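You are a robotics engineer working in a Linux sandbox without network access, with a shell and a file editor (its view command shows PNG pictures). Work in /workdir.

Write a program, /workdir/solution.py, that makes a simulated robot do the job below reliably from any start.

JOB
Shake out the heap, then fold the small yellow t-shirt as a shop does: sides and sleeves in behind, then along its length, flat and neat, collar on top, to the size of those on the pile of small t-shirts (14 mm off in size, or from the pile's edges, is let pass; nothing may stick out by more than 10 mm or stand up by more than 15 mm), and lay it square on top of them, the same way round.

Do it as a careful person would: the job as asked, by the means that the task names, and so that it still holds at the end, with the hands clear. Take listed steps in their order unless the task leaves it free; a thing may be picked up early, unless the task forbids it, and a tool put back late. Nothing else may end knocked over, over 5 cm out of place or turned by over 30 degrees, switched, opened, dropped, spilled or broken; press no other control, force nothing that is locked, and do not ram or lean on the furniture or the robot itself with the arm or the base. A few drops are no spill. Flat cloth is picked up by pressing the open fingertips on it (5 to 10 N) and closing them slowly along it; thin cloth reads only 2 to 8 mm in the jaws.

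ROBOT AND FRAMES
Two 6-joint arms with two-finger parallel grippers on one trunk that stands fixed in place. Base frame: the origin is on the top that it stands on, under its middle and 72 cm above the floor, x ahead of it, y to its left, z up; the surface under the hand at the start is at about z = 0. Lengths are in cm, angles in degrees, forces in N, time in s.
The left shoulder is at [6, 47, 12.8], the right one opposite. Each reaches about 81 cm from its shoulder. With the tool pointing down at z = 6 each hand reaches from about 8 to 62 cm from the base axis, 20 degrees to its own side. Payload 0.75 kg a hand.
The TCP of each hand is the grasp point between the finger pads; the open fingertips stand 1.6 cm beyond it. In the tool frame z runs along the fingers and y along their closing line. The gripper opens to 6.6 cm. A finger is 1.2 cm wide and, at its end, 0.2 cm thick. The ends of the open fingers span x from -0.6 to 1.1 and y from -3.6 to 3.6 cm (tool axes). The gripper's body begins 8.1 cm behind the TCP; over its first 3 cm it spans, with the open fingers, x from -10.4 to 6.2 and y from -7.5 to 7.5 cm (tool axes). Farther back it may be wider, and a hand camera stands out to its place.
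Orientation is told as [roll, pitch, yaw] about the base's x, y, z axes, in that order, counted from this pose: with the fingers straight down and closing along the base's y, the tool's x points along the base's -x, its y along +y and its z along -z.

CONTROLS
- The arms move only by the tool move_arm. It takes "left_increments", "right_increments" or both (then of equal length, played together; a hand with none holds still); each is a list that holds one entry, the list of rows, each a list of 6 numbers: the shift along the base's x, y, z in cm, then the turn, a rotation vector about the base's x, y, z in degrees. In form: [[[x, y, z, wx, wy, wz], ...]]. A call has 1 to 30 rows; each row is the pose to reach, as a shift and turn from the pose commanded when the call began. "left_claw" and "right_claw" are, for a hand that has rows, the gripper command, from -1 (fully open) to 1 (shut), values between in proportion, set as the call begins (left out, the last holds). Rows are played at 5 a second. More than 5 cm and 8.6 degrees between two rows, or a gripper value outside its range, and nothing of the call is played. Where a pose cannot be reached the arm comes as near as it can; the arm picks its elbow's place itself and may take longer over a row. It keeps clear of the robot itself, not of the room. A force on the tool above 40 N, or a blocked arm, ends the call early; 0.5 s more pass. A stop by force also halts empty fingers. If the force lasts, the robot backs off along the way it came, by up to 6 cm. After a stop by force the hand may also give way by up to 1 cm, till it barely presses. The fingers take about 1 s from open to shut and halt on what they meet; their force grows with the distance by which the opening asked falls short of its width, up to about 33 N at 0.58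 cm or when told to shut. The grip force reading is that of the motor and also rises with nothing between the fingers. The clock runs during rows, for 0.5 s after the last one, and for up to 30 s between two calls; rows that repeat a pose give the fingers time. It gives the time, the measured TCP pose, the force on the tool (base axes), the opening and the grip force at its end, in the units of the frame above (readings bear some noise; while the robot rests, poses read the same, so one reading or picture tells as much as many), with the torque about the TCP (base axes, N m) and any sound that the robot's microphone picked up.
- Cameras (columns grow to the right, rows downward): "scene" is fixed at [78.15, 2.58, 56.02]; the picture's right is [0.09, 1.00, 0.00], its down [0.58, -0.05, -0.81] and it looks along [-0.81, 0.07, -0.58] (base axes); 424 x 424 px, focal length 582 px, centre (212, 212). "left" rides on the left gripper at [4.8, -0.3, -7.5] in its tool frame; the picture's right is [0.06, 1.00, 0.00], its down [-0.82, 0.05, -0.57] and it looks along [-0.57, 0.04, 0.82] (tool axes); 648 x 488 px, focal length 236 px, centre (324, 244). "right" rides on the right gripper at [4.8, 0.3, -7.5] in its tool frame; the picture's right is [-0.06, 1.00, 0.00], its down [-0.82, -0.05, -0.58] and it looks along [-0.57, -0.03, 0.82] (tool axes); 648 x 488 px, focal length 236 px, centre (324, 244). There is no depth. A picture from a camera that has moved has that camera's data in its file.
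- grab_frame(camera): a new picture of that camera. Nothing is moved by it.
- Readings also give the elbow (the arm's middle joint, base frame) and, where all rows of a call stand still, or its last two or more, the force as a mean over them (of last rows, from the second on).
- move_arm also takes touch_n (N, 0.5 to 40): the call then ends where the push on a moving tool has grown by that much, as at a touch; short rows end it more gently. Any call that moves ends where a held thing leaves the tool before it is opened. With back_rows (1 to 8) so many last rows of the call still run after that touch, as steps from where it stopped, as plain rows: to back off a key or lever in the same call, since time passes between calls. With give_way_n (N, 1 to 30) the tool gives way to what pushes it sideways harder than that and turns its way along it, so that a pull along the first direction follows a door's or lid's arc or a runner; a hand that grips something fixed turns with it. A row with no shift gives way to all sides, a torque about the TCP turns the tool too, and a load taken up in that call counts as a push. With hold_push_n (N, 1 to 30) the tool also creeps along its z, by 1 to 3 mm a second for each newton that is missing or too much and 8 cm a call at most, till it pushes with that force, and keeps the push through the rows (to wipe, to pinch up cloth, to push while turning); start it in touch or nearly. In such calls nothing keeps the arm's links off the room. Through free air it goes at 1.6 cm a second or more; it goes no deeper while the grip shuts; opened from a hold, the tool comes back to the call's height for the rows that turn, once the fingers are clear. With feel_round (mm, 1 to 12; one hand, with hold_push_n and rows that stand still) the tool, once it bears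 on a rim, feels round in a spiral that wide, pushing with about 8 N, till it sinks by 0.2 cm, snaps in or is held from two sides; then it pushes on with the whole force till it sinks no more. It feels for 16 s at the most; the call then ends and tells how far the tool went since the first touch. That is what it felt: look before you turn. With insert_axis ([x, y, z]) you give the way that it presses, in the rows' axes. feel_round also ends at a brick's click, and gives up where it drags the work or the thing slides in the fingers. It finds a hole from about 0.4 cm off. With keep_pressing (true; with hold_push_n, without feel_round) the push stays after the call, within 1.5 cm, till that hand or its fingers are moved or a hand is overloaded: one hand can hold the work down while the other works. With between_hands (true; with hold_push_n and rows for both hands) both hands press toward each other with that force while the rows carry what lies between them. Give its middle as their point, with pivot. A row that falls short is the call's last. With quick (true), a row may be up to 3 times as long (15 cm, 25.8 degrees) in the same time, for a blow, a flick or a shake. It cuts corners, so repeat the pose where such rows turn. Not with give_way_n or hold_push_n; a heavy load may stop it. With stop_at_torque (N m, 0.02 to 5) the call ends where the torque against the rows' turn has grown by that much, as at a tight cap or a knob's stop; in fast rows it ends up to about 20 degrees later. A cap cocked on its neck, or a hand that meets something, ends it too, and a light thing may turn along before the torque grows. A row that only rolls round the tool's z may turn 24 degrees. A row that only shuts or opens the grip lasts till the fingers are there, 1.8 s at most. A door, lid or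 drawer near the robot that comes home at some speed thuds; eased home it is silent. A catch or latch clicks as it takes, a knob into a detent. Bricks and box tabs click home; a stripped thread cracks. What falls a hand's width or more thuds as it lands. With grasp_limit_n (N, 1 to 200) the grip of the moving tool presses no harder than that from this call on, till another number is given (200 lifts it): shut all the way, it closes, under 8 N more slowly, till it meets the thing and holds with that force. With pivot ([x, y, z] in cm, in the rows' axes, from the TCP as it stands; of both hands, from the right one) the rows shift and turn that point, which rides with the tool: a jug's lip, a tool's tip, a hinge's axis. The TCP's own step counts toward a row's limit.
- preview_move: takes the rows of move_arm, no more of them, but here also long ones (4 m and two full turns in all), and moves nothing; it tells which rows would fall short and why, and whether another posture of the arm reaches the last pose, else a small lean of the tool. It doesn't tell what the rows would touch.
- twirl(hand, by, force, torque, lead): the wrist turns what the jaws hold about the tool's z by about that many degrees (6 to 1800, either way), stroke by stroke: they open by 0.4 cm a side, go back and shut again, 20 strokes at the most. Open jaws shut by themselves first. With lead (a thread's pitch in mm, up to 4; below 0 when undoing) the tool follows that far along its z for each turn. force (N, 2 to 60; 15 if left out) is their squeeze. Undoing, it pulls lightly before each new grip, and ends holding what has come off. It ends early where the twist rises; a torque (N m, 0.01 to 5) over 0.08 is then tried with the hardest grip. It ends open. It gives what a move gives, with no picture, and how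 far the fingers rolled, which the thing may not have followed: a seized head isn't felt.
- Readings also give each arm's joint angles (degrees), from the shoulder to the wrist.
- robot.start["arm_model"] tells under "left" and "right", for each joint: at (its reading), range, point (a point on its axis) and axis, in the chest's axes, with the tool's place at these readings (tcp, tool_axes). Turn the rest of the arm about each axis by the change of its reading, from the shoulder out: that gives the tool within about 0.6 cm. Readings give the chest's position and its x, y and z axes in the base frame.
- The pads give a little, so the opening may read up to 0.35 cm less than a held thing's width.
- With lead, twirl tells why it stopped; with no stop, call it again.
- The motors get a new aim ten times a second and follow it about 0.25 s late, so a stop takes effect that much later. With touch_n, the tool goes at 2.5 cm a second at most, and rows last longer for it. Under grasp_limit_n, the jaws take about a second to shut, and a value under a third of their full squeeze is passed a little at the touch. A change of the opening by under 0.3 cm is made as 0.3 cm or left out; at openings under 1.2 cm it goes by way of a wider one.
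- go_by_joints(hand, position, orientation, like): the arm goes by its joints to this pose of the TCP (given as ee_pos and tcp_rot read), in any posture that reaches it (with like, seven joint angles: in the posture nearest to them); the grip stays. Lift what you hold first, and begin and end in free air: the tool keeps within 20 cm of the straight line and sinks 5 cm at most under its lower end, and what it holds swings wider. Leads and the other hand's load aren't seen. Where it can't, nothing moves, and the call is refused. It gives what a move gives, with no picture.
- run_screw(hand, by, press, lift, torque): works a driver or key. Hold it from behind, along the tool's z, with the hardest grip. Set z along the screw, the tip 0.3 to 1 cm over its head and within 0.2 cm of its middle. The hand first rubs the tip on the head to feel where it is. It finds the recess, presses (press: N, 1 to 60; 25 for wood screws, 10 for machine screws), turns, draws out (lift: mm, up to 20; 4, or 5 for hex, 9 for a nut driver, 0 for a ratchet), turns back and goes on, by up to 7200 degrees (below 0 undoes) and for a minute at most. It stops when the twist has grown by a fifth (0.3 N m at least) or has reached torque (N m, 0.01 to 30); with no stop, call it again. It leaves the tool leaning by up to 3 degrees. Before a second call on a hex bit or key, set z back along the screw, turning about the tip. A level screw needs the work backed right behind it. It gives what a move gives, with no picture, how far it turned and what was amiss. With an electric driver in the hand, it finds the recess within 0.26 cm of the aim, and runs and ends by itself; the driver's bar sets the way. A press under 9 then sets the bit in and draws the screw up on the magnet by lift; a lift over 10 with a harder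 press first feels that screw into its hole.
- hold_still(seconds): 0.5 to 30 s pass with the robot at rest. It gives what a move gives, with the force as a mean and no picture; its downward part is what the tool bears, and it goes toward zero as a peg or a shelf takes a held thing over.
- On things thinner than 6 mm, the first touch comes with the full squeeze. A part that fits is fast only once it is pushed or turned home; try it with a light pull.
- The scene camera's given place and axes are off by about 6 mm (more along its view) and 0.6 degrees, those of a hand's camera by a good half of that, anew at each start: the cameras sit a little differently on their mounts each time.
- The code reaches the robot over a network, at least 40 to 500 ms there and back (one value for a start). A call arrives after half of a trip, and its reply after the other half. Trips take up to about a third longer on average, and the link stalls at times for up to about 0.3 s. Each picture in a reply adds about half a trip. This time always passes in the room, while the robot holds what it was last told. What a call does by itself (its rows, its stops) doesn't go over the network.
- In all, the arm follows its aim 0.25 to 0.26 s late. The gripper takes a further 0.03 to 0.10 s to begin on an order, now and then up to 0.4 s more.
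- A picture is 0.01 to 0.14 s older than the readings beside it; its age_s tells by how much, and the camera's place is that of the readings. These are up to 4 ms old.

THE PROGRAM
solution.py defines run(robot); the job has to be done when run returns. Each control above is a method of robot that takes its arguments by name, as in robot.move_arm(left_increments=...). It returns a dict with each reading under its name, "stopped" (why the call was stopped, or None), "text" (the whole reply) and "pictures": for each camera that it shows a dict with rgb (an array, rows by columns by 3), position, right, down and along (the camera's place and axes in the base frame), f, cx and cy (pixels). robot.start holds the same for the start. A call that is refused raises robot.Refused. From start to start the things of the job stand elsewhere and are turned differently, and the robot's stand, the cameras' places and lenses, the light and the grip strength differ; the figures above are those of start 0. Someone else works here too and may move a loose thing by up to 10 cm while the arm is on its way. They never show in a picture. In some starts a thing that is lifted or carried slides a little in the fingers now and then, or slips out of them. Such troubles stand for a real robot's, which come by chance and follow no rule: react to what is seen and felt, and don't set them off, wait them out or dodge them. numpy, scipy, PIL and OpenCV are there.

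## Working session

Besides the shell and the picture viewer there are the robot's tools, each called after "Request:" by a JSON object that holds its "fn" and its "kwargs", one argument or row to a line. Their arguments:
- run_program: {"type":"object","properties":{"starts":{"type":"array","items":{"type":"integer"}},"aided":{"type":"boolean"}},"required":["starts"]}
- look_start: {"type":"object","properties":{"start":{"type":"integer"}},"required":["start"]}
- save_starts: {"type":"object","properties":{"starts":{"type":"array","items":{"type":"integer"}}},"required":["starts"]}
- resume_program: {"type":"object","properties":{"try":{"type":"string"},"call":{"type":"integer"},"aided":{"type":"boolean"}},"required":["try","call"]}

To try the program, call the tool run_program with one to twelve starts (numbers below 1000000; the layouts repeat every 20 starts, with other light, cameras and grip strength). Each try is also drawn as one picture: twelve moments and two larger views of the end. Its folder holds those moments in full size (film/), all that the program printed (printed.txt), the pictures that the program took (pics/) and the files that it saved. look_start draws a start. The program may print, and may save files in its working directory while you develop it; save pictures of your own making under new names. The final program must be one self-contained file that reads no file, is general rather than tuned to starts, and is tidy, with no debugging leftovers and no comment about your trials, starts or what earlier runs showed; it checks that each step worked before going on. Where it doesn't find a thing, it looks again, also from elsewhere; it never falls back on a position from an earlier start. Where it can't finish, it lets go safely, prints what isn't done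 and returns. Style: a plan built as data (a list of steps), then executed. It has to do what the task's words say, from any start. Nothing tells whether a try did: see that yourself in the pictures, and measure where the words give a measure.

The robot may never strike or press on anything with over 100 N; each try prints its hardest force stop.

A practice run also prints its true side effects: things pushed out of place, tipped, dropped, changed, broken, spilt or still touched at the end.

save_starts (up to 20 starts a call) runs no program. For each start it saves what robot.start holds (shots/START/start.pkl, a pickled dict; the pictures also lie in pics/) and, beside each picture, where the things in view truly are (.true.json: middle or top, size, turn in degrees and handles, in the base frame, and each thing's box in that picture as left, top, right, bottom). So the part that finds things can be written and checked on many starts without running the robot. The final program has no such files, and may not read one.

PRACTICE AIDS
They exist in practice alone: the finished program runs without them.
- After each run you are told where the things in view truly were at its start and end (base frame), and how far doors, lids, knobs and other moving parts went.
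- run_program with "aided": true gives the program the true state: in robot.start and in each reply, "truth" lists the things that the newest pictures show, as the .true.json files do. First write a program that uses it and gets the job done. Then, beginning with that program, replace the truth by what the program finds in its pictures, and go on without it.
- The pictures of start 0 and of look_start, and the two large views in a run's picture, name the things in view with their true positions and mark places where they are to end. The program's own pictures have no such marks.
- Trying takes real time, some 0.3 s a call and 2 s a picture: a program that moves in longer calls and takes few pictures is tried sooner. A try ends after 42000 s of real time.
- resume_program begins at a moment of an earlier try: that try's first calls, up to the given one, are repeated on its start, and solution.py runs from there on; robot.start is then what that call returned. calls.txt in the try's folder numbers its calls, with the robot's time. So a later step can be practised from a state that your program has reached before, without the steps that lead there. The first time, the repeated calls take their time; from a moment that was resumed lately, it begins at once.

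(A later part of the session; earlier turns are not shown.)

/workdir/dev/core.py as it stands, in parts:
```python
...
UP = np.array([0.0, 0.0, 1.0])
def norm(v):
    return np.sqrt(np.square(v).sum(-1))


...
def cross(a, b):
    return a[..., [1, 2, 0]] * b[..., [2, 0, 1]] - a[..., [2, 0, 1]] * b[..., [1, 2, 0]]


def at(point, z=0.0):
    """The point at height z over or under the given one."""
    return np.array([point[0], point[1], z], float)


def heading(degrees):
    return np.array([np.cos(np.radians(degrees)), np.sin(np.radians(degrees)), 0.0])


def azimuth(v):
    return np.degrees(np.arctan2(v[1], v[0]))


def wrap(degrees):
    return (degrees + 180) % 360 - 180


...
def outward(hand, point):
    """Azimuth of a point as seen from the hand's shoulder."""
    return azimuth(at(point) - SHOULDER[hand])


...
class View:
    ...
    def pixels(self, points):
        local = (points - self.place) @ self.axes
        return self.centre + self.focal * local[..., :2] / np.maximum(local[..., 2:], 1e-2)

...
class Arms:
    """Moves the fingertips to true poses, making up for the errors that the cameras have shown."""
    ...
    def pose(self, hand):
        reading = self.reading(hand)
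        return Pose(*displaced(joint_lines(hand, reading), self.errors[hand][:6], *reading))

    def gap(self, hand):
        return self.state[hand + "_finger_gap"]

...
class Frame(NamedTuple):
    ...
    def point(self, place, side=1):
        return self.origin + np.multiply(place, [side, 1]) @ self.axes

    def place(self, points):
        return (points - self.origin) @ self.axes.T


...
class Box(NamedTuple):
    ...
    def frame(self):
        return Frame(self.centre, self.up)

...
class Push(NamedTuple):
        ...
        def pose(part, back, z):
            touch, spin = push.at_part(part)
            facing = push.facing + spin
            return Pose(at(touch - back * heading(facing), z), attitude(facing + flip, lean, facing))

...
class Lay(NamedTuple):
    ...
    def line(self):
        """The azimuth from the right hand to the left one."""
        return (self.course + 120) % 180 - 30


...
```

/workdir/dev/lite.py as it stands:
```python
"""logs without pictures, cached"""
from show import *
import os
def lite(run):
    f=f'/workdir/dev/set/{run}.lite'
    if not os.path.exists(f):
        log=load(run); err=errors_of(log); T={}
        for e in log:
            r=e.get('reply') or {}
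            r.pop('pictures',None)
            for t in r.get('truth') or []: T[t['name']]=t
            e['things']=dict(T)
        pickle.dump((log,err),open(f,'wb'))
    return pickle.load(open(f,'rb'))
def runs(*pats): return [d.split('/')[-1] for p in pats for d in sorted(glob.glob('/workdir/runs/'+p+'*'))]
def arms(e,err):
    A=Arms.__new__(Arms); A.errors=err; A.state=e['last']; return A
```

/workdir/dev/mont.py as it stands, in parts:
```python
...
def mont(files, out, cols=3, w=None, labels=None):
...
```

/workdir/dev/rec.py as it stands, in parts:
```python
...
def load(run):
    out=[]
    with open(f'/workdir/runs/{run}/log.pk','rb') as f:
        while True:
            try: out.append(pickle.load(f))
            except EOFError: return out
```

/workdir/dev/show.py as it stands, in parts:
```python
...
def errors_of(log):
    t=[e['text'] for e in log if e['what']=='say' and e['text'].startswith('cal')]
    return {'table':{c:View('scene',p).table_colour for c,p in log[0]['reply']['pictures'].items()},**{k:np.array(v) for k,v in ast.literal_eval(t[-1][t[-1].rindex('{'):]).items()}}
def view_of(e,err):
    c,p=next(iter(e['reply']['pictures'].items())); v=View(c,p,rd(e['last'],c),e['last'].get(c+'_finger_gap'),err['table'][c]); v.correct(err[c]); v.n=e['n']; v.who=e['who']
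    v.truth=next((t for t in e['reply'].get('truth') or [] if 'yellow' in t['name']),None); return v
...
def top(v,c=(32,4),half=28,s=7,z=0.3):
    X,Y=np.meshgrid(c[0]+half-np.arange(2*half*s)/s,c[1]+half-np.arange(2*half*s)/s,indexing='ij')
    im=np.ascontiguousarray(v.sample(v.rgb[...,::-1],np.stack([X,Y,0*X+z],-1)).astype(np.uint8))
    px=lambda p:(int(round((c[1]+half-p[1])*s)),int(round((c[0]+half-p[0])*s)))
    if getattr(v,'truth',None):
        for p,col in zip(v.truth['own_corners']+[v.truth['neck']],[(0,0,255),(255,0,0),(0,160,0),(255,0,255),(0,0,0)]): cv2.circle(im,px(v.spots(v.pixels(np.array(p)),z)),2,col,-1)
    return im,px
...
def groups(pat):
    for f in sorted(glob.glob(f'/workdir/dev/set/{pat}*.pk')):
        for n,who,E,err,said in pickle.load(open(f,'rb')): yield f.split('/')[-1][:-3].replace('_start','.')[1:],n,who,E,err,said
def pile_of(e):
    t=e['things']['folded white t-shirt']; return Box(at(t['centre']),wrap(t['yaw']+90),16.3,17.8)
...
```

```bash
cd /workdir/dev; export OMP_NUM_THREADS=1; cat > t31.py <<'EOF'
"""pinches: gap/force after closing, after test lift, later; lean"""
from lite import *
for run in runs(*sys.argv[2:]):
    log,err=lite(run); k=0
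    for i,e in enumerate(log):
        if e['what']=='say' and e['text'].startswith('did'): k=0
        if e['what']=='say' and e['text'].startswith('folded'): k+=1
        if 'hold_push_n' in e.get('args',{}) and sys.argv[1] in e['who']:
            seq=[e]
            for f in log[i+1:]:
                if f['what']=='say' and f['text'].split()[0] in('did','folded','setback','timeout'): break
                if f['what']=='move_arm' and 'let_go' not in f['who']: seq.append(f)
            A=arms(e,err); s=''
            for h in HANDS:
                p=A.pose(h)
                s+=' | %s z%.1f ln%3.0f tilt%3.0f Fz%5.1f '%(h[0],p.tip[2],np.degrees(np.arcsin(p.rot[2,0])),np.degrees(np.arcsin(p.rot[2,1])),e['reply'][h+'_ft_force'][2])+' '.join('%.2f/%2.0f'%(f['reply'][h+'_finger_gap'],f['reply'][h+'_grasp_force']) for f in seq[:3]).ljust(23)
            print(run[1:3],run[9:],'#%3d'%e['n'],e['who'].split('/')[-3][:9],k,s,'LOST' if f.get('text','').startswith('setback') else '')
EOF
python t31.py fold_side 012 013
```

```text
12 40 # 86 fold_side 0  | l z0.5 ln 22 tilt -1 Fz 12.1 0.17/ 3 0.07/ 0         | r z0.4 ln  1 tilt -0 Fz  9.2 0.59/ 2 0.26/22         LOST
12 40 # 97 fold_side 0  | l z0.5 ln 21 tilt -1 Fz 11.7 0.33/ 8 0.26/ 7 0.26/ 7 | r z0.3 ln  1 tilt  0 Fz 11.6 0.26/22 0.26/22 0.26/22 
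12 40 #108 fold_side 1  | l z0.2 ln  0 tilt -1 Fz 11.9 0.36/ 8 0.36/ 7 0.36/ 7 | r z0.5 ln  0 tilt -1 Fz 12.0 0.33/23 0.33/22 0.33/22 
12 41 # 48 fold_side 0  | l z0.7 ln 21 tilt -2 Fz 11.9 0.28/11 0.25/11 0.25/12 | r z0.3 ln  0 tilt  0 Fz 11.1 0.33/ 5 0.16/26 0.16/26 
12 41 # 59 fold_side 1  | l z0.3 ln  1 tilt -1 Fz 11.0 0.40/ 8 0.37/ 8 0.37/ 8 | r z0.3 ln  0 tilt -1 Fz 10.3 0.48/ 6 0.42/ 5 0.42/ 5 
12 41 #147 fold_side 0  | l z0.3 ln  0 tilt -1 Fz 10.5 0.36/26 0.34/26 0.34/26 | r z0.3 ln  0 tilt -0 Fz 10.3 0.30/ 9 0.28/ 8 0.28/ 8 
12 41 #158 fold_side 1  | l z0.3 ln  0 tilt -0 Fz 11.7 0.39/ 9 0.36/ 8 0.36/ 8 | r z0.4 ln -0 tilt -1 Fz 11.3 0.45/ 6 0.42/ 6 0.41/ 6 
12 42 # 48 fold_side 0  | l z0.5 ln 11 tilt -1 Fz 11.2 0.39/ 9 0.36/ 9 0.36/ 9 | r z0.2 ln  0 tilt -0 Fz 11.2 0.36/ 4 0.21/33 0.21/33 
12 42 # 59 fold_side 1  | l z0.4 ln  0 tilt -1 Fz 11.3 0.36/11 0.34/10 0.34/11 | r z0.2 ln  0 tilt -1 Fz 11.3 0.44/ 4 0.44/ 4 0.42/ 4 
12 43 # 72 fold_side 0  | l z0.5 ln 11 tilt -1 Fz 12.2 0.35/10 0.34/10 0.34/ 9 | r z0.2 ln  0 tilt  0 Fz 10.7 0.22/33 0.21/33 0.21/32 
12 43 # 83 fold_side 1  | l z0.3 ln  1 tilt -1 Fz 10.4 0.38/ 9 0.38/ 8 0.38/ 8 | r z0.1 ln  0 tilt -1 Fz 11.5 0.46/ 5 0.30/33 0.30/33 
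12 44 # 72 fold_side 0  | l z0.4 ln 11 tilt -1 Fz 11.3 0.27/ 6 0.23/ 4 0.23/ 4 | r z0.4 ln  1 tilt -0 Fz 11.3 0.43/ 4 0.20/28 0.20/28 
12 44 # 83 fold_side 1  | l z0.3 ln  0 tilt -1 Fz 11.0 0.43/ 7 0.35/ 6 0.35/ 5 | r z0.4 ln  0 tilt -1 Fz 13.1 0.47/ 4 0.43/ 3 0.43/ 4 
12 45 # 48 fold_side 0  | l z0.4 ln 11 tilt -1 Fz 10.4 0.40/ 7 0.40/ 7 0.40/ 6 | r z0.2 ln  0 tilt -0 Fz 10.4 0.25/25 0.20/25 0.20/25 
12 45 # 59 fold_side 1  | l z0.3 ln  1 tilt -1 Fz 11.6 0.40/ 8 0.35/ 7 0.35/ 7 | r z0.2 ln  0 tilt -1 Fz 11.9 0.30/25 0.30/26 0.30/25 
12 48 # 48 fold_side 0  | l z0.6 ln 21 tilt -1 Fz 11.4 0.35/10 0.32/10 0.33/10 | r z-0.2 ln  0 tilt -0 Fz 11.3 0.18/27 0.18/27 0.18/28 
12 48 # 59 fold_side 1  | l z0.3 ln  0 tilt -1 Fz 11.2 0.39/ 9                 | r z-0.4 ln  0 tilt -1 Fz 11.2 0.00/21                 LOST
12 48 # 68 fold_side 1  | l z0.3 ln  1 tilt -1 Fz 10.9 0.40/ 8 0.36/ 8 0.36/ 8 | r z-0.3 ln  0 tilt -1 Fz 11.4 0.16/26 0.16/27 0.15/27 
12 49 # 48 fold_side 0  | l z0.6 ln 11 tilt -1 Fz  8.1 0.45/ 6 0.38/ 6 0.38/ 5 | r z0.2 ln  1 tilt  0 Fz 11.6 0.50/ 3 0.22/24 0.22/23 
12 49 # 59 fold_side 1  | l z0.4 ln  0 tilt -1 Fz 11.4 0.42/10 0.38/ 8 0.38/ 8 | r z0.2 ln  0 tilt -1 Fz 10.9 0.58/ 3 0.30/23 0.30/23 
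12 50 # 48 fold_side 0  | l z0.4 ln 11 tilt -1 Fz 12.4 0.31/24 0.31/24 0.31/24 | r z0.2 ln  1 tilt  0 Fz 12.3 0.23/23 0.23/24 0.23/24 
12 50 # 59 fold_side 1  | l z0.3 ln  0 tilt -0 Fz 11.0 0.39/ 7 0.39/ 6 0.39/ 7 | r z0.2 ln  0 tilt -1 Fz 11.1 0.47/ 3 0.31/24 0.31/24 
12 53 #136 fold_side 0  | l z0.4 ln 10 tilt -0 Fz 11.8 0.40/ 5 0.36/ 4 0.36/ 4 | r z0.4 ln  1 tilt -0 Fz 12.1 0.20/22 0.16/22 0.16/22 
12 53 #147 fold_side 1  | l z0.2 ln  0 tilt -1 Fz 11.3 0.44/ 6 0.40/ 4 0.40/ 5 | r z0.4 ln  0 tilt -1 Fz 11.4 0.32/22 0.32/22 0.32/22 
12 54 #122 fold_side 0  | l z0.5 ln 11 tilt -1 Fz 10.5 0.23/ 6 0.23/ 6 0.23/ 6 | r z0.2 ln  1 tilt  0 Fz  9.9 0.46/ 3 0.27/25 0.27/25 
12 54 #133 fold_side 1  | l z0.3 ln  0 tilt -1 Fz 11.5 0.42/ 6 0.38/ 6 0.38/ 6 | r z0.1 ln  0 tilt -1 Fz 10.5 0.42/ 8 0.38/ 8 0.38/ 7 
12 58 # 48 fold_side 0  | l z0.3 ln 11 tilt -1 Fz 12.7 0.44/ 6 0.42/ 6 0.42/ 6 | r z0.2 ln  1 tilt -0 Fz 12.2 0.26/ 4 0.24/ 4 0.22/ 4 
12 58 # 59 fold_side 1  | l z0.2 ln  0 tilt -1 Fz 12.5 0.32/22 0.32/23 0.32/24 | r z0.1 ln  0 tilt -0 Fz 11.6 0.36/23 0.36/22 0.36/23 
13 60 # 62 fold_side 0  | l z0.2 ln  0 tilt -1 Fz 10.7 0.38/ 9 0.35/ 9 0.35/ 9 | r z0.5 ln  1 tilt  0 Fz 12.0 0.42/ 5 0.21/33 0.21/33 
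13 60 # 74 fold_side 1  | l z0.2 ln  0 tilt -0 Fz 11.7 0.42/10 0.38/10 0.38/ 9 | r z0.5 ln  1 tilt -1 Fz 10.1 0.45/ 4 0.24/33 0.24/32 
13 60 #193 fold_side 0  | l z0.4 ln 11 tilt -1 Fz 11.1 0.00/26                 | r z0.5 ln  1 tilt -0 Fz 12.3 0.49/ 5                 LOST
13 61 # 50 fold_side 0  | l z0.5 ln 11 tilt -1 Fz 11.7 0.22/ 5 0.04/ 0         | r z0.4 ln  1 tilt  0 Fz 12.0 0.29/ 6 0.29/ 5         LOST
13 61 # 61 fold_side 0  | l z0.5 ln 11 tilt -1 Fz 10.9 0.32/26 0.32/26 0.29/26 | r z0.4 ln  0 tilt -0 Fz 11.1 0.29/26 0.29/26 0.29/26 
13 61 # 73 fold_side 1  | l z0.3 ln  1 tilt -0 Fz 11.5 0.32/26 0.32/26 0.32/26 | r z0.5 ln  0 tilt -1 Fz 11.6 0.40/ 6 0.40/ 6 0.40/ 6 
13 61 #187 fold_side 0  | l z0.5 ln 11 tilt -1 Fz 11.7 0.29/26 0.29/26 0.29/26 | r z0.4 ln  1 tilt -0 Fz 11.6 0.61/ 4 0.29/26 0.22/26 
13 61 #199 fold_side 1  | l z0.3 ln  0 tilt -0 Fz 10.7 0.43/ 6 0.40/ 5 0.40/ 5 | r z0.4 ln  0 tilt -1 Fz 10.2 0.43/ 5 0.43/ 4 0.40/ 3 
13 62 # 50 fold_side 0  | l z0.5 ln 11 tilt -1 Fz 10.2 0.34/10 0.34/10 0.33/10 | r z0.2 ln  0 tilt  0 Fz 11.8 0.29/ 9 0.29/ 9 0.29/ 9 
13 62 # 62 fold_side 1  | l z0.3 ln  0 tilt -0 Fz 10.8 0.36/23 0.34/24 0.34/24 | r z0.2 ln  0 tilt -1 Fz 12.0 0.49/ 2 0.30/24 0.29/24 
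13 62 #186 fold_side 0  | l z0.4 ln  1 tilt -1 Fz  6.7 0.29/24 0.29/24 0.29/24 | r z0.2 ln  1 tilt -0 Fz 11.8 0.26/24 0.26/24 0.26/24 
13 65 # 50 fold_side 0  | l z0.4 ln 11 tilt -1 Fz 11.1 0.33/24 0.33/24 0.33/24 | r z0.3 ln  1 tilt  0 Fz 11.5 0.49/ 3 0.20/24 0.20/24 
13 65 # 62 fold_side 1  | l z0.3 ln  0 tilt -0 Fz 13.0 0.33/24 0.33/24 0.33/24 | r z0.3 ln  0 tilt -1 Fz 10.9 0.40/24 0.36/24 0.36/24 
13 66 # 62 fold_side 0  | l z0.4 ln 11 tilt -1 Fz 11.4 0.35/ 7 0.33/ 6 0.31/ 6 | r z0.0 ln  0 tilt  0 Fz 10.6 0.16/33 0.16/33 0.16/33 
13 66 # 74 fold_side 1  | l z0.2 ln  0 tilt -1 Fz 11.0 0.38/14 0.36/14 0.36/13 | r z-0.0 ln  0 tilt -1 Fz 11.0 0.36/12 0.36/12 0.35/12 
13 67 # 64 fold_side 0  | l z0.2 ln  0 tilt  1 Fz 10.8 0.22/30 0.22/30 0.20/30 | r z0.2 ln 11 tilt  1 Fz 11.4 0.34/ 7 0.32/ 6 0.28/ 5 
13 67 # 76 fold_side 1  | l z0.2 ln  1 tilt -1 Fz 11.4 0.36/10 0.36/10 0.36/10 | r z0.3 ln  0 tilt -1 Fz 10.7 0.26/30 0.26/30 0.26/30 
13 68 # 50 fold_side 0  | l z0.7 ln 21 tilt -1 Fz 11.2 0.00/19                 | r z-0.3 ln  0 tilt  0 Fz 11.5 0.00/20                 LOST
13 68 # 59 fold_side 0  | l z0.6 ln 11 tilt -1 Fz 12.0 0.34/25 0.30/25 0.30/25 | r z-0.3 ln  1 tilt  0 Fz 12.7 0.38/ 4 0.19/25 0.19/24 
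13 68 # 71 fold_side 1  | l z0.3 ln  0 tilt -0 Fz 10.5 0.30/25 0.30/24 0.30/25 | r z-0.3 ln  0 tilt -1 Fz 10.8 0.19/25 0.19/25 0.19/26 
13 69 # 50 fold_side 0  | l z0.6 ln 11 tilt -1 Fz 12.2 0.41/ 8 0.38/ 7 0.35/ 7 | r z0.2 ln  1 tilt  0 Fz 12.0 0.41/ 4 0.26/24 0.26/24 
13 69 # 62 fold_side 1  | l z0.4 ln  1 tilt -1 Fz 10.5 0.43/ 7 0.38/ 7 0.38/ 6 | r z0.2 ln  0 tilt -1 Fz 11.7 0.32/24 0.32/24 0.29/24 
13 70 # 50 fold_side 0  | l z0.4 ln 11 tilt -1 Fz 10.4 0.32/33 0.28/33 0.28/33 | r z0.3 ln  1 tilt -0 Fz 11.3 0.38/ 4 0.24/33 0.24/33 
13 70 # 62 fold_side 1  | l z0.2 ln  0 tilt -1 Fz 10.4 0.38/14 0.38/13 0.35/14 | r z0.3 ln  0 tilt -1 Fz 10.3 0.32/33 0.32/33 0.32/33 
13 70 #202 fold_side 0  | l z0.4 ln 10 tilt -1 Fz 12.4 0.35/11 0.35/11 0.35/11 | r z0.3 ln  1 tilt -0 Fz 10.4 0.17/33 0.17/33 0.17/33 
13 71 # 50 fold_side 0  | l z0.3 ln 11 tilt -1 Fz 10.9 0.00/ 2                 | r z-0.0 ln  1 tilt -0 Fz 10.9 0.45/ 4                 LOST
13 71 # 59 fold_side 0  | l z0.4 ln 11 tilt -1 Fz 11.6 0.38/ 6 0.35/ 6 0.35/ 6 | r z-0.0 ln  1 tilt -0 Fz 11.3 0.49/ 3 0.24/25 0.24/25 
13 71 # 71 fold_side 1  | l z0.2 ln  0 tilt -0 Fz 10.9 0.38/ 6 0.38/ 6 0.38/ 6 | r z-0.0 ln -0 tilt -1 Fz 10.2 0.53/ 4 0.32/25 0.32/25 
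13 71 #199 fold_side 0  | l z0.3 ln 11 tilt -0 Fz 10.7 0.00/19                 | r z-0.0 ln  1 tilt  0 Fz 12.1 0.21/25                 LOST
13 71 #208 fold_side 0  | l z0.3 ln 11 tilt -1 Fz 12.0 0.24/ 5 0.21/ 4 0.21/ 4 | r z-0.0 ln  1 tilt -0 Fz 10.4 0.21/25 0.21/25 0.21/25 
13 71 #220 fold_side 1  | l z0.2 ln  0 tilt -1 Fz 12.1 0.38/ 7 0.38/ 6 0.38/ 7 | r z-0.1 ln  0 tilt -0 Fz 10.7 0.32/ 8 0.32/ 8 0.32/ 9 
13 77 # 50 fold_side 0  | l z0.5 ln 11 tilt -1 Fz 10.6 0.40/10 0.36/ 9 0.36/ 9 | r z0.1 ln  1 tilt -0 Fz 10.6 0.49/ 4 0.23/33 0.23/34 
13 77 # 62 fold_side 1  | l z0.3 ln  0 tilt -0 Fz 11.6 0.33/33 0.30/33 0.30/33 | r z0.1 ln  0 tilt -1 Fz 12.1 0.30/33 0.30/33 0.30/34 
13 78 # 50 fold_side 0  | l z0.4 ln 11 tilt -1 Fz 11.6 0.40/12 0.36/12 0.36/12 | r z0.2 ln  1 tilt  0 Fz 11.1 0.29/ 9 0.29/ 9 0.29/ 8 
13 78 # 62 fold_side 1  | l z0.2 ln  0 tilt -0 Fz 12.3 0.40/ 9 0.40/ 8 0.40/ 8 | r z0.2 ln -0 tilt -1 Fz 12.5 0.43/ 6 0.40/ 6 0.40/ 6 
```

```bash
cd /workdir/dev; export OMP_NUM_THREADS=1; cat > t32.py <<'EOF'
"""landing error of pinches: hover, contact, after closing (tip vs commanded tip), radial/tangential from the shoulder"""
from lite import *
import re,collections
D=collections.defaultdict(list)
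for run in runs(*sys.argv[1:]):
    log,err=lite(run); k=0; aims={}
    for i,e in enumerate(log):
        if e['what']=='say':
            if e['text'].startswith('did'): k=0
            if e['text'].startswith('folded'): k+=1
            if e['text'].startswith('aim'):
                n=list(map(float,re.findall(r'-?\d+\.\d*',e['text']))); aims[e['text'].split()[1]]=np.array(n[:3]),np.array(n[3:6]),n[6]
        if 'hold_push_n' in e.get('args',{}):
            mv=[f for f in log[:i] if f['what']=='move_arm'][-2:]; who=e['who'].split('/')[-3][:10]+str(k)
            for h in HANDS:
                if h+'_increments' not in e['args']: continue
                g,s,m=aims[h]; t=g+s*(m<.3 and 'shake_by' not in who and 'draw' not in who); r=heading(outward(h,g)); ax=np.array([r,cross(UP,r)])
                p=arms(e,err).pose(h); lean=np.degrees(np.arcsin(p.rot[2,0])); c=np.interp(lean, [-10, 0, 10, 40], [0.6, 0, -0.6, -1.0])
                row=[ax@(q.tip+q.rot[:,0]*c-u) for q,u in zip([arms(f,err).pose(h) for f in mv+[e]],(g,t,t))]
                D[who,h].append(np.r_[np.ravel(row),ax@s,wrap(azimuth(p.rot[:,0])-outward(h,g)),lean])
                if who=='fold_side0' and h=='left': print(run,e['n'],np.round(D[who,h][-1],1),e['reply']['left_finger_gap'])
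for k,v in D.items(): print(k,len(v),np.round(np.median(v,0),1),np.round(np.std(v,0),1)[:8])
EOF
python t32.py 013
```

```text
013_start60 62 [-0.3 -0.1 -0.1 -0.1  0.2 -0.   0.   0.  65.8  0.2] 0.38
013_start60 193 [-0.6  0.1  0.2 -0.   0.6 -0.  -0.1 -0.  60.8 10.8] 0.0
013_start61 50 [-0.4  0.1  0.2 -0.1  0.6 -0.   0.1 -0.1 45.2 11. ] 0.22
013_start61 61 [ 0.3  0.  -0.1 -0.   0.2 -0.4  0.   0.  45.1 11. ] 0.32
013_start61 187 [-0.5  0.   0.1 -0.1  0.4 -0.1 -0.1  0.1 61.1 10.9] 0.29
013_start62 50 [-0.5  0.6  0.1 -0.   0.3 -0.   0.1 -0.1 59.3 11. ] 0.34
013_start62 186 [-0.6  0.2  0.1 -0.1  0.2  0.  -0.2  0.3 64.2  0.6] 0.29
013_start65 50 [-1.2  0.6  0.5 -0.   1.1 -0.1 -0.1 -0.2 45.3 11. ] 0.33
013_start66 62 [-0.3  0.2  0.1 -0.   0.4 -0.   0.   0.  59.7 10.7] 0.35
013_start67 64 [ -0.2  -0.6   0.1   0.1   0.4   0.6   0.3   0.2 -48.2   0.4] 0.22
013_start68 50 [-0.9  0.3  0.4  0.   0.8  0.   0.2 -0.1 57.3 21.1] 0.0
013_start68 59 [-0.4  0.3  0.2 -0.1  0.5 -0.1 -0.1 -0.1 43.9 11. ] 0.34
013_start69 50 [-0.4  0.4  0.1  0.1  0.3  0.1  0.1 -0.1 59.2 10.8] 0.41
013_start70 50 [-0.4  0.5  0.1 -0.   0.5 -0.1 -0.1 -0.2 45.  11.1] 0.32
013_start70 202 [-0.  -0.3 -0.1  0.1  0.2  0.1  0.   0.  60.1 10.5] 0.35
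013_start71 50 [-0.5  0.6  0.1 -0.2  0.5 -0.2  0.1 -0.2 59.9 10.8] 0.0
013_start71 59 [-0.5 -0.   0.2  0.1  0.5  0.1  0.1 -0.3 61.  10.9] 0.38
013_start71 199 [-0.8  0.3  0.3  0.1  0.7  0.1  0.1 -0.3 43.9 11.2] 0.0
013_start71 208 [-0.3  0.3  0.2 -0.1  0.5 -0.1  0.  -0.1 60.3 10.9] 0.24
013_start77 50 [-0.4  0.4  0.1  0.1  0.4  0.1  0.   0.  59.8 10.8] 0.4
013_start78 50 [-0.4  0.3  0.1 -0.1  0.5 -0.1 -0.3 -0.2 43.8 11.1] 0.4
('shake_by_e0', 'left') 42 [ -0.3   0.1   0.1  -0.    0.2  -0.1   0.1  -0.2 -48.    0.4] [0.3 0.3 0.1 0.1 0.2 0.3 0.4 0.3]
('shake_by_e0', 'right') 42 [ -0.4  -0.    0.1  -0.    0.3   0.    0.3   0.  -20.5   5.6] [0.3 0.3 0.2 0.1 0.5 0.2 0.3 0.3]
('hang_by_he0', 'left') 31 [-0.6  0.1  0.1 -0.1  0.2 -0.2  0.1  0.2 27.4  0.4] [0.3 0.3 0.2 0.1 0.2 0.3 0.3 0.2]
('hang_by_he0', 'right') 31 [ -0.2   0.1   0.   -0.    0.3   0.1   0.2  -0.1 -14.    0.5] [0.3 0.3 0.1 0.1 0.2 0.2 0.3 0.3]
('fold_side0', 'left') 21 [-0.4  0.3  0.1 -0.   0.5 -0.   0.  -0.1 59.3 10.9] [0.3 0.3 0.1 0.1 0.2 0.2 0.1 0.2]
('fold_side0', 'right') 21 [ -0.3  -0.2   0.   -0.1   0.2  -0.3   0.    0.  -22.    0.7] [0.2 0.3 0.1 0.1 0.1 0.2 0.2 0.1]
('fold_side1', 'left') 14 [-0.2  0.1  0.1  0.1  0.2  0.   0.1 -0.1 55.4  0.4] [0.1 0.2 0.1 0.1 0.1 0.1 0.1 0.1]
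('fold_side1', 'right') 14 [-0.1  0.5  0.  -0.1  0.2 -0.2  0.  -0.  63.3  0.2] [0.2 0.4 0.1 0.1 0.2 0.2 0.2 0.1]
('fold_onto_2', 'left') 12 [ -0.2   0.    0.3  -0.1   0.6  -0.1   0.3  -0.1 -14.4  21.5] [0.2 0.1 0.2 0.1 0.2 0.1 0.1 0.2]
('fold_onto_2', 'right') 12 [-0.4 -0.1  0.4 -0.1  1.   0.2  0.2  0.1 36.7 31.5] [0.2 0.2 0.2 0.1 0.3 0.1 0.3 0.2]
('draw_in2', 'left') 1 [  0.1   1.1   0.1   0.1   0.2   0.2   0.2  -0.1 -26.5   0.6] [0. 0. 0. 0. 0. 0. 0. 0.]
('draw_in3', 'right') 9 [-0.5 -0.6  0.1 -0.1  0.2  0.2  0.  -0.2 39.2  0.4] [0.1 0.3 0.1 0.1 0.1 0.4 0.4 0.3]
```

```bash
cd /workdir/dev; export OMP_NUM_THREADS=1; cat > t33.py <<'EOF'
"""close look before a pinch, with the planned grip and where the fingers landed"""
from show import *
import re
ims=[];labs=[]
for a in sys.argv[2:]:
    run,ns=a.split(':'); log=load(run); err=errors_of(log); h=sys.argv[1]
    for n in map(int,ns.split(',')):
        i=next(i for i,e in enumerate(log) if e.get('n')==n and e['what']=='move_arm')
        lk=[e for e in log[:i] if e['what']=='grab_frame' and e['args']['camera']==h][-1]; v=view_of(lk,err)
        t=[e['text'] for e in log[:i] if e['what']=='say' and e['text'].startswith('aim '+h)][-1]; q=list(map(float,re.findall(r'-?\d+\.\d*',t))); g=np.array(q[:3])
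        im,px=top(v,g,8,24); A=Arms.__new__(Arms); A.errors=err; A.state=[e for e in log[:i] if e['what']=='move_arm'][-1]['reply']; p=A.pose(h); gap=A.gap(h)
        cv2.circle(im,px(g),4,(255,0,0),-1); cv2.circle(im,px(g+q[3:6]),4,(255,255,0),1)
        for s in(1,-1): cv2.line(im,px(p.tip+p.rot@[.6,s*gap/2,0]),px(p.tip+p.rot@[-1.1,s*gap/2,0]),(0,0,255),2)
        ims.append(im); labs.append(f"{run[9:]}#{n} {log[i]['reply'][h+'_finger_gap']}")
mont(ims,'/workdir/view/a.jpg',4,384,labs)
EOF
python t33.py left 013_start60:62,193 013_start61:50,61 013_start68:50,59 013_start71:50,59,199,208 013_start77:50 013_start78:50
```

```text
(no output)
```

View /workdir/view/a.jpg

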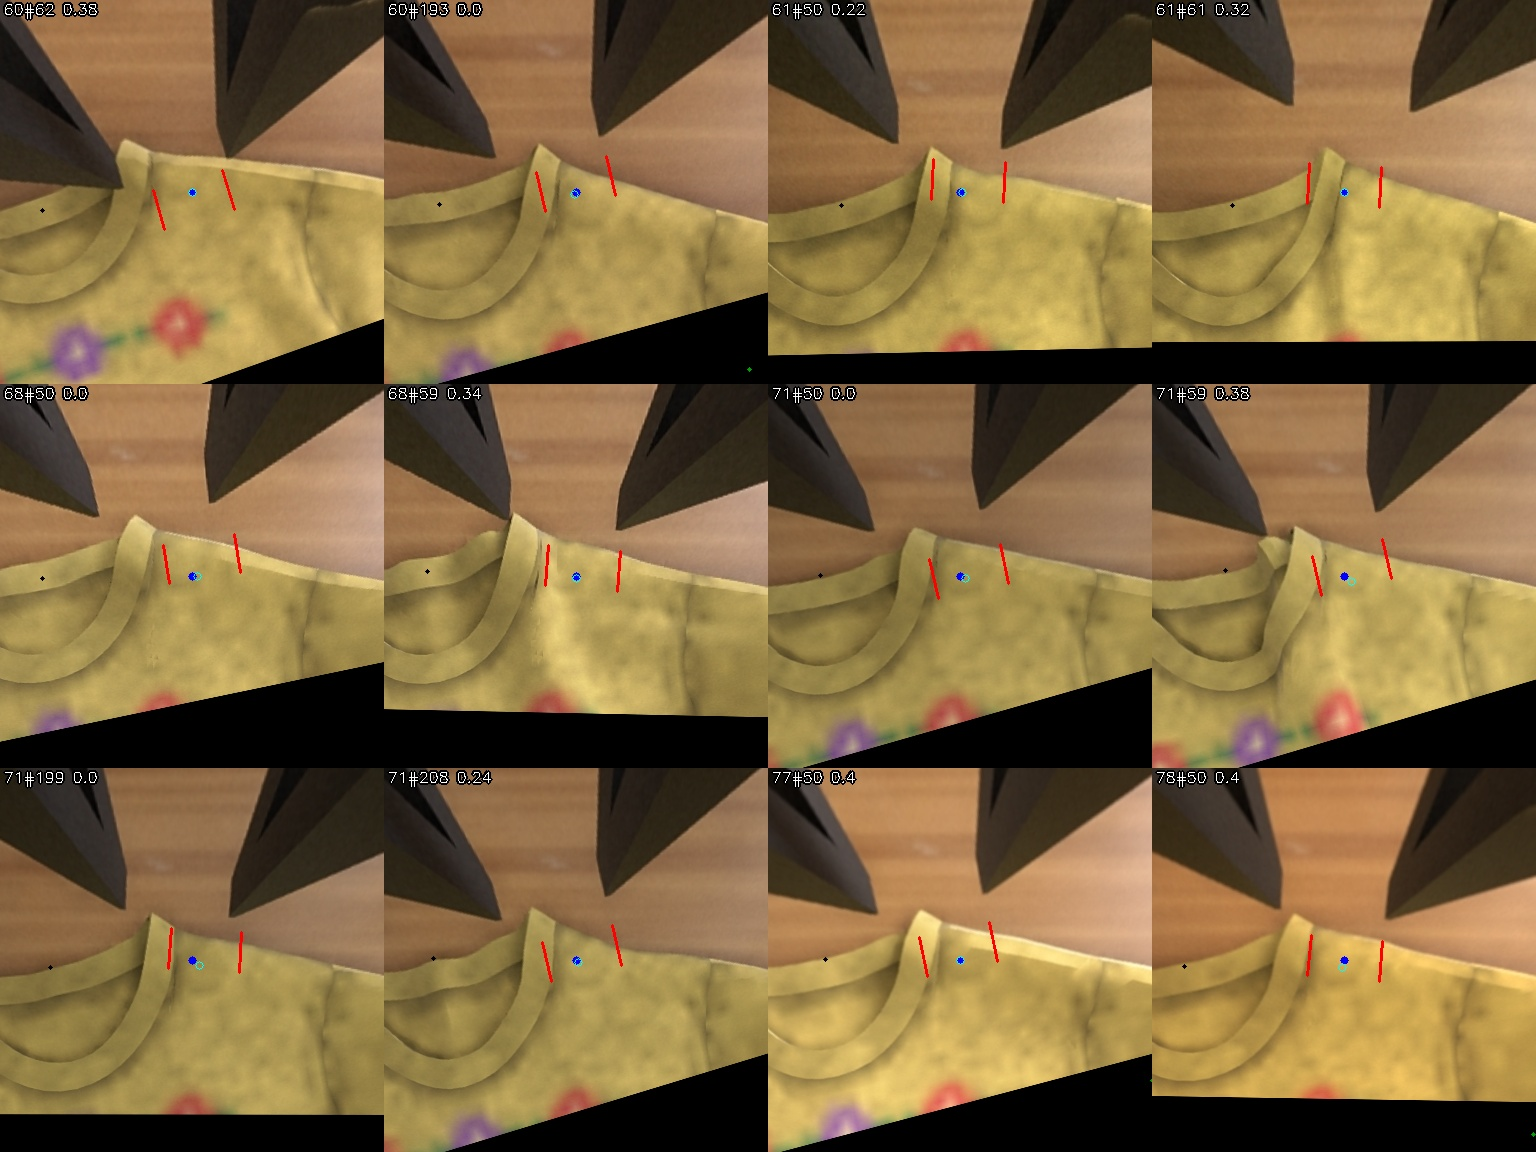

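```bash
cd /workdir/dev; export OMP_NUM_THREADS=1; cat > t34.py <<'EOF'
"""raw close views of the finished stack with the true points and the pile's true top outline"""
from show import *
ims=[];labs=[]
for name,n,who,E,err,said in groups(sys.argv[1]):
    if 'fold_onto_pile/measure' in who and name.split('.')[1] in sys.argv[3:]:
        P=pile_of(E[0]); t=E[0]['things']['small yellow t-shirt']; print(name,{k:v for k,v in t.items() if k not in('name','own_corners')},np.round(P.frame.place(np.array(t['neck'])),1),np.round(P.frame.place(np.array(t['centre'])),1))
        for k in sys.argv[2]:
            v=view_of(E[int(k)],err); c=v.pixels(at(P.centre,5)); r=v.focal*14/norm(v.place-at(P.centre,5)); S=520/(2*r)
            A=np.array([[S,0,260-S*c[0]],[0,S,260-S*c[1]]]); im=cv2.warpAffine(np.ascontiguousarray(v.rgb[...,::-1]),A,(520,520),flags=cv2.INTER_CUBIC)
            cv2.polylines(im,[np.int32(v.pixels(P.frame.point(np.array([(1,1),(1,-1),(-1,-1),(-1,1)])*(8.15,8.9))+4*UP)*S+A[:,2])],True,(255,0,0),1)
            for j,p in enumerate(t['own_corners']+[t['neck']]): cv2.circle(im,tuple(np.int32(v.pixels(np.array(p))*S+A[:,2]).tolist()),4,[(255,0,0),(0,160,0),(0,0,255),(255,0,255),(0,0,0)][j],-1)
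            ims.append(im); labs.append(f'{name}#{v.n}')
mont(ims,'/workdir/view/a.jpg',3,520,labs)
EOF
python t34.py 013 014 65 77 78; cat ../start0/pics/000_scene.true.json 2>/dev/null | head -50; python - <<'EOF'
import json,glob
f=sorted(glob.glob('/workdir/shots/0/pics/*right*.true.json')); print(f); print(open(f[0]).read()[:1500])
EOF
```

```text
13.65 {'centre': [26.9, -17.9, 5.4], 'corners': [[30.0, -7.2, 6.1], [17.1, -16.4, 5.8], [23.4, -27.3, 5.8], [38.0, -22.6, 4.2]], 'top_z': 7.3, 'lies_open': 0.3, 'neck': [35.3, -14.5, 3.6]} [-0.9 -9.6] [ 0.7 -0.6]
13.77 {'centre': [36.1, -15.0, 5.5], 'corners': [[42.3, -5.5, 5.3], [27.1, -9.5, 5.6], [28.6, -21.5, 6.0], [45.0, -22.7, 5.5]], 'top_z': 7.5, 'lies_open': 0.29, 'neck': [44.9, -14.4, 4.0]} [-0.9 -9. ] [ 0.1 -0.2]
13.78 {'centre': [32.1, -17.4, 5.6], 'corners': [[33.9, -5.5, 4.1], [22.3, -14.5, 5.5], [27.9, -27.1, 6.1], [42.5, -22.3, 5.6]], 'top_z': 8.2, 'lies_open': 0.31, 'neck': [40.1, -12.9, 4.3]} [ 0.4 -9.1] [-0.2  0.1]
['/workdir/shots/0/pics/000_right.true.json']
{"time_s": 0.0, "things": [{"name": "small yellow t-shirt", "centre": [35.6, 7.1, 2.1], "corners": [[28.6, 11.4, 2.7], [25.6, 4.1, 0.9], [42.9, -1.9, 1.4], [45.2, 15.7, 0.3]], "top_z": 6.2, "own_corners": [[42.1, -0.5, 0.2], [41.7, 4.7, 2.2], [45.3, 14.6, 0.3], [25.8, 5.3, 0.1]], "lies_open": 0.26, "neck": [40.3, 14.9, 0.8], "box": [361, 0, 557, 191]}, {"name": "folded white t-shirt", "centre": [29.0, -26.8, 3.0], "size": [16.3, 17.8, 2.0], "yaw": -112.0, "tilt": 0, "foot_top_z": [2.0, 4.0], "box": [0, 0, 210, 178]}, {"name": "folded pink t-shirt", "centre": [29.2, -27.2, 1.0], "size": [16.3, 17.8, 2.0], "yaw": -113.0, "tilt": 0, "foot_top_z": [0.0, 2.0], "box": [189, 0, 213, 165]}]}
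```

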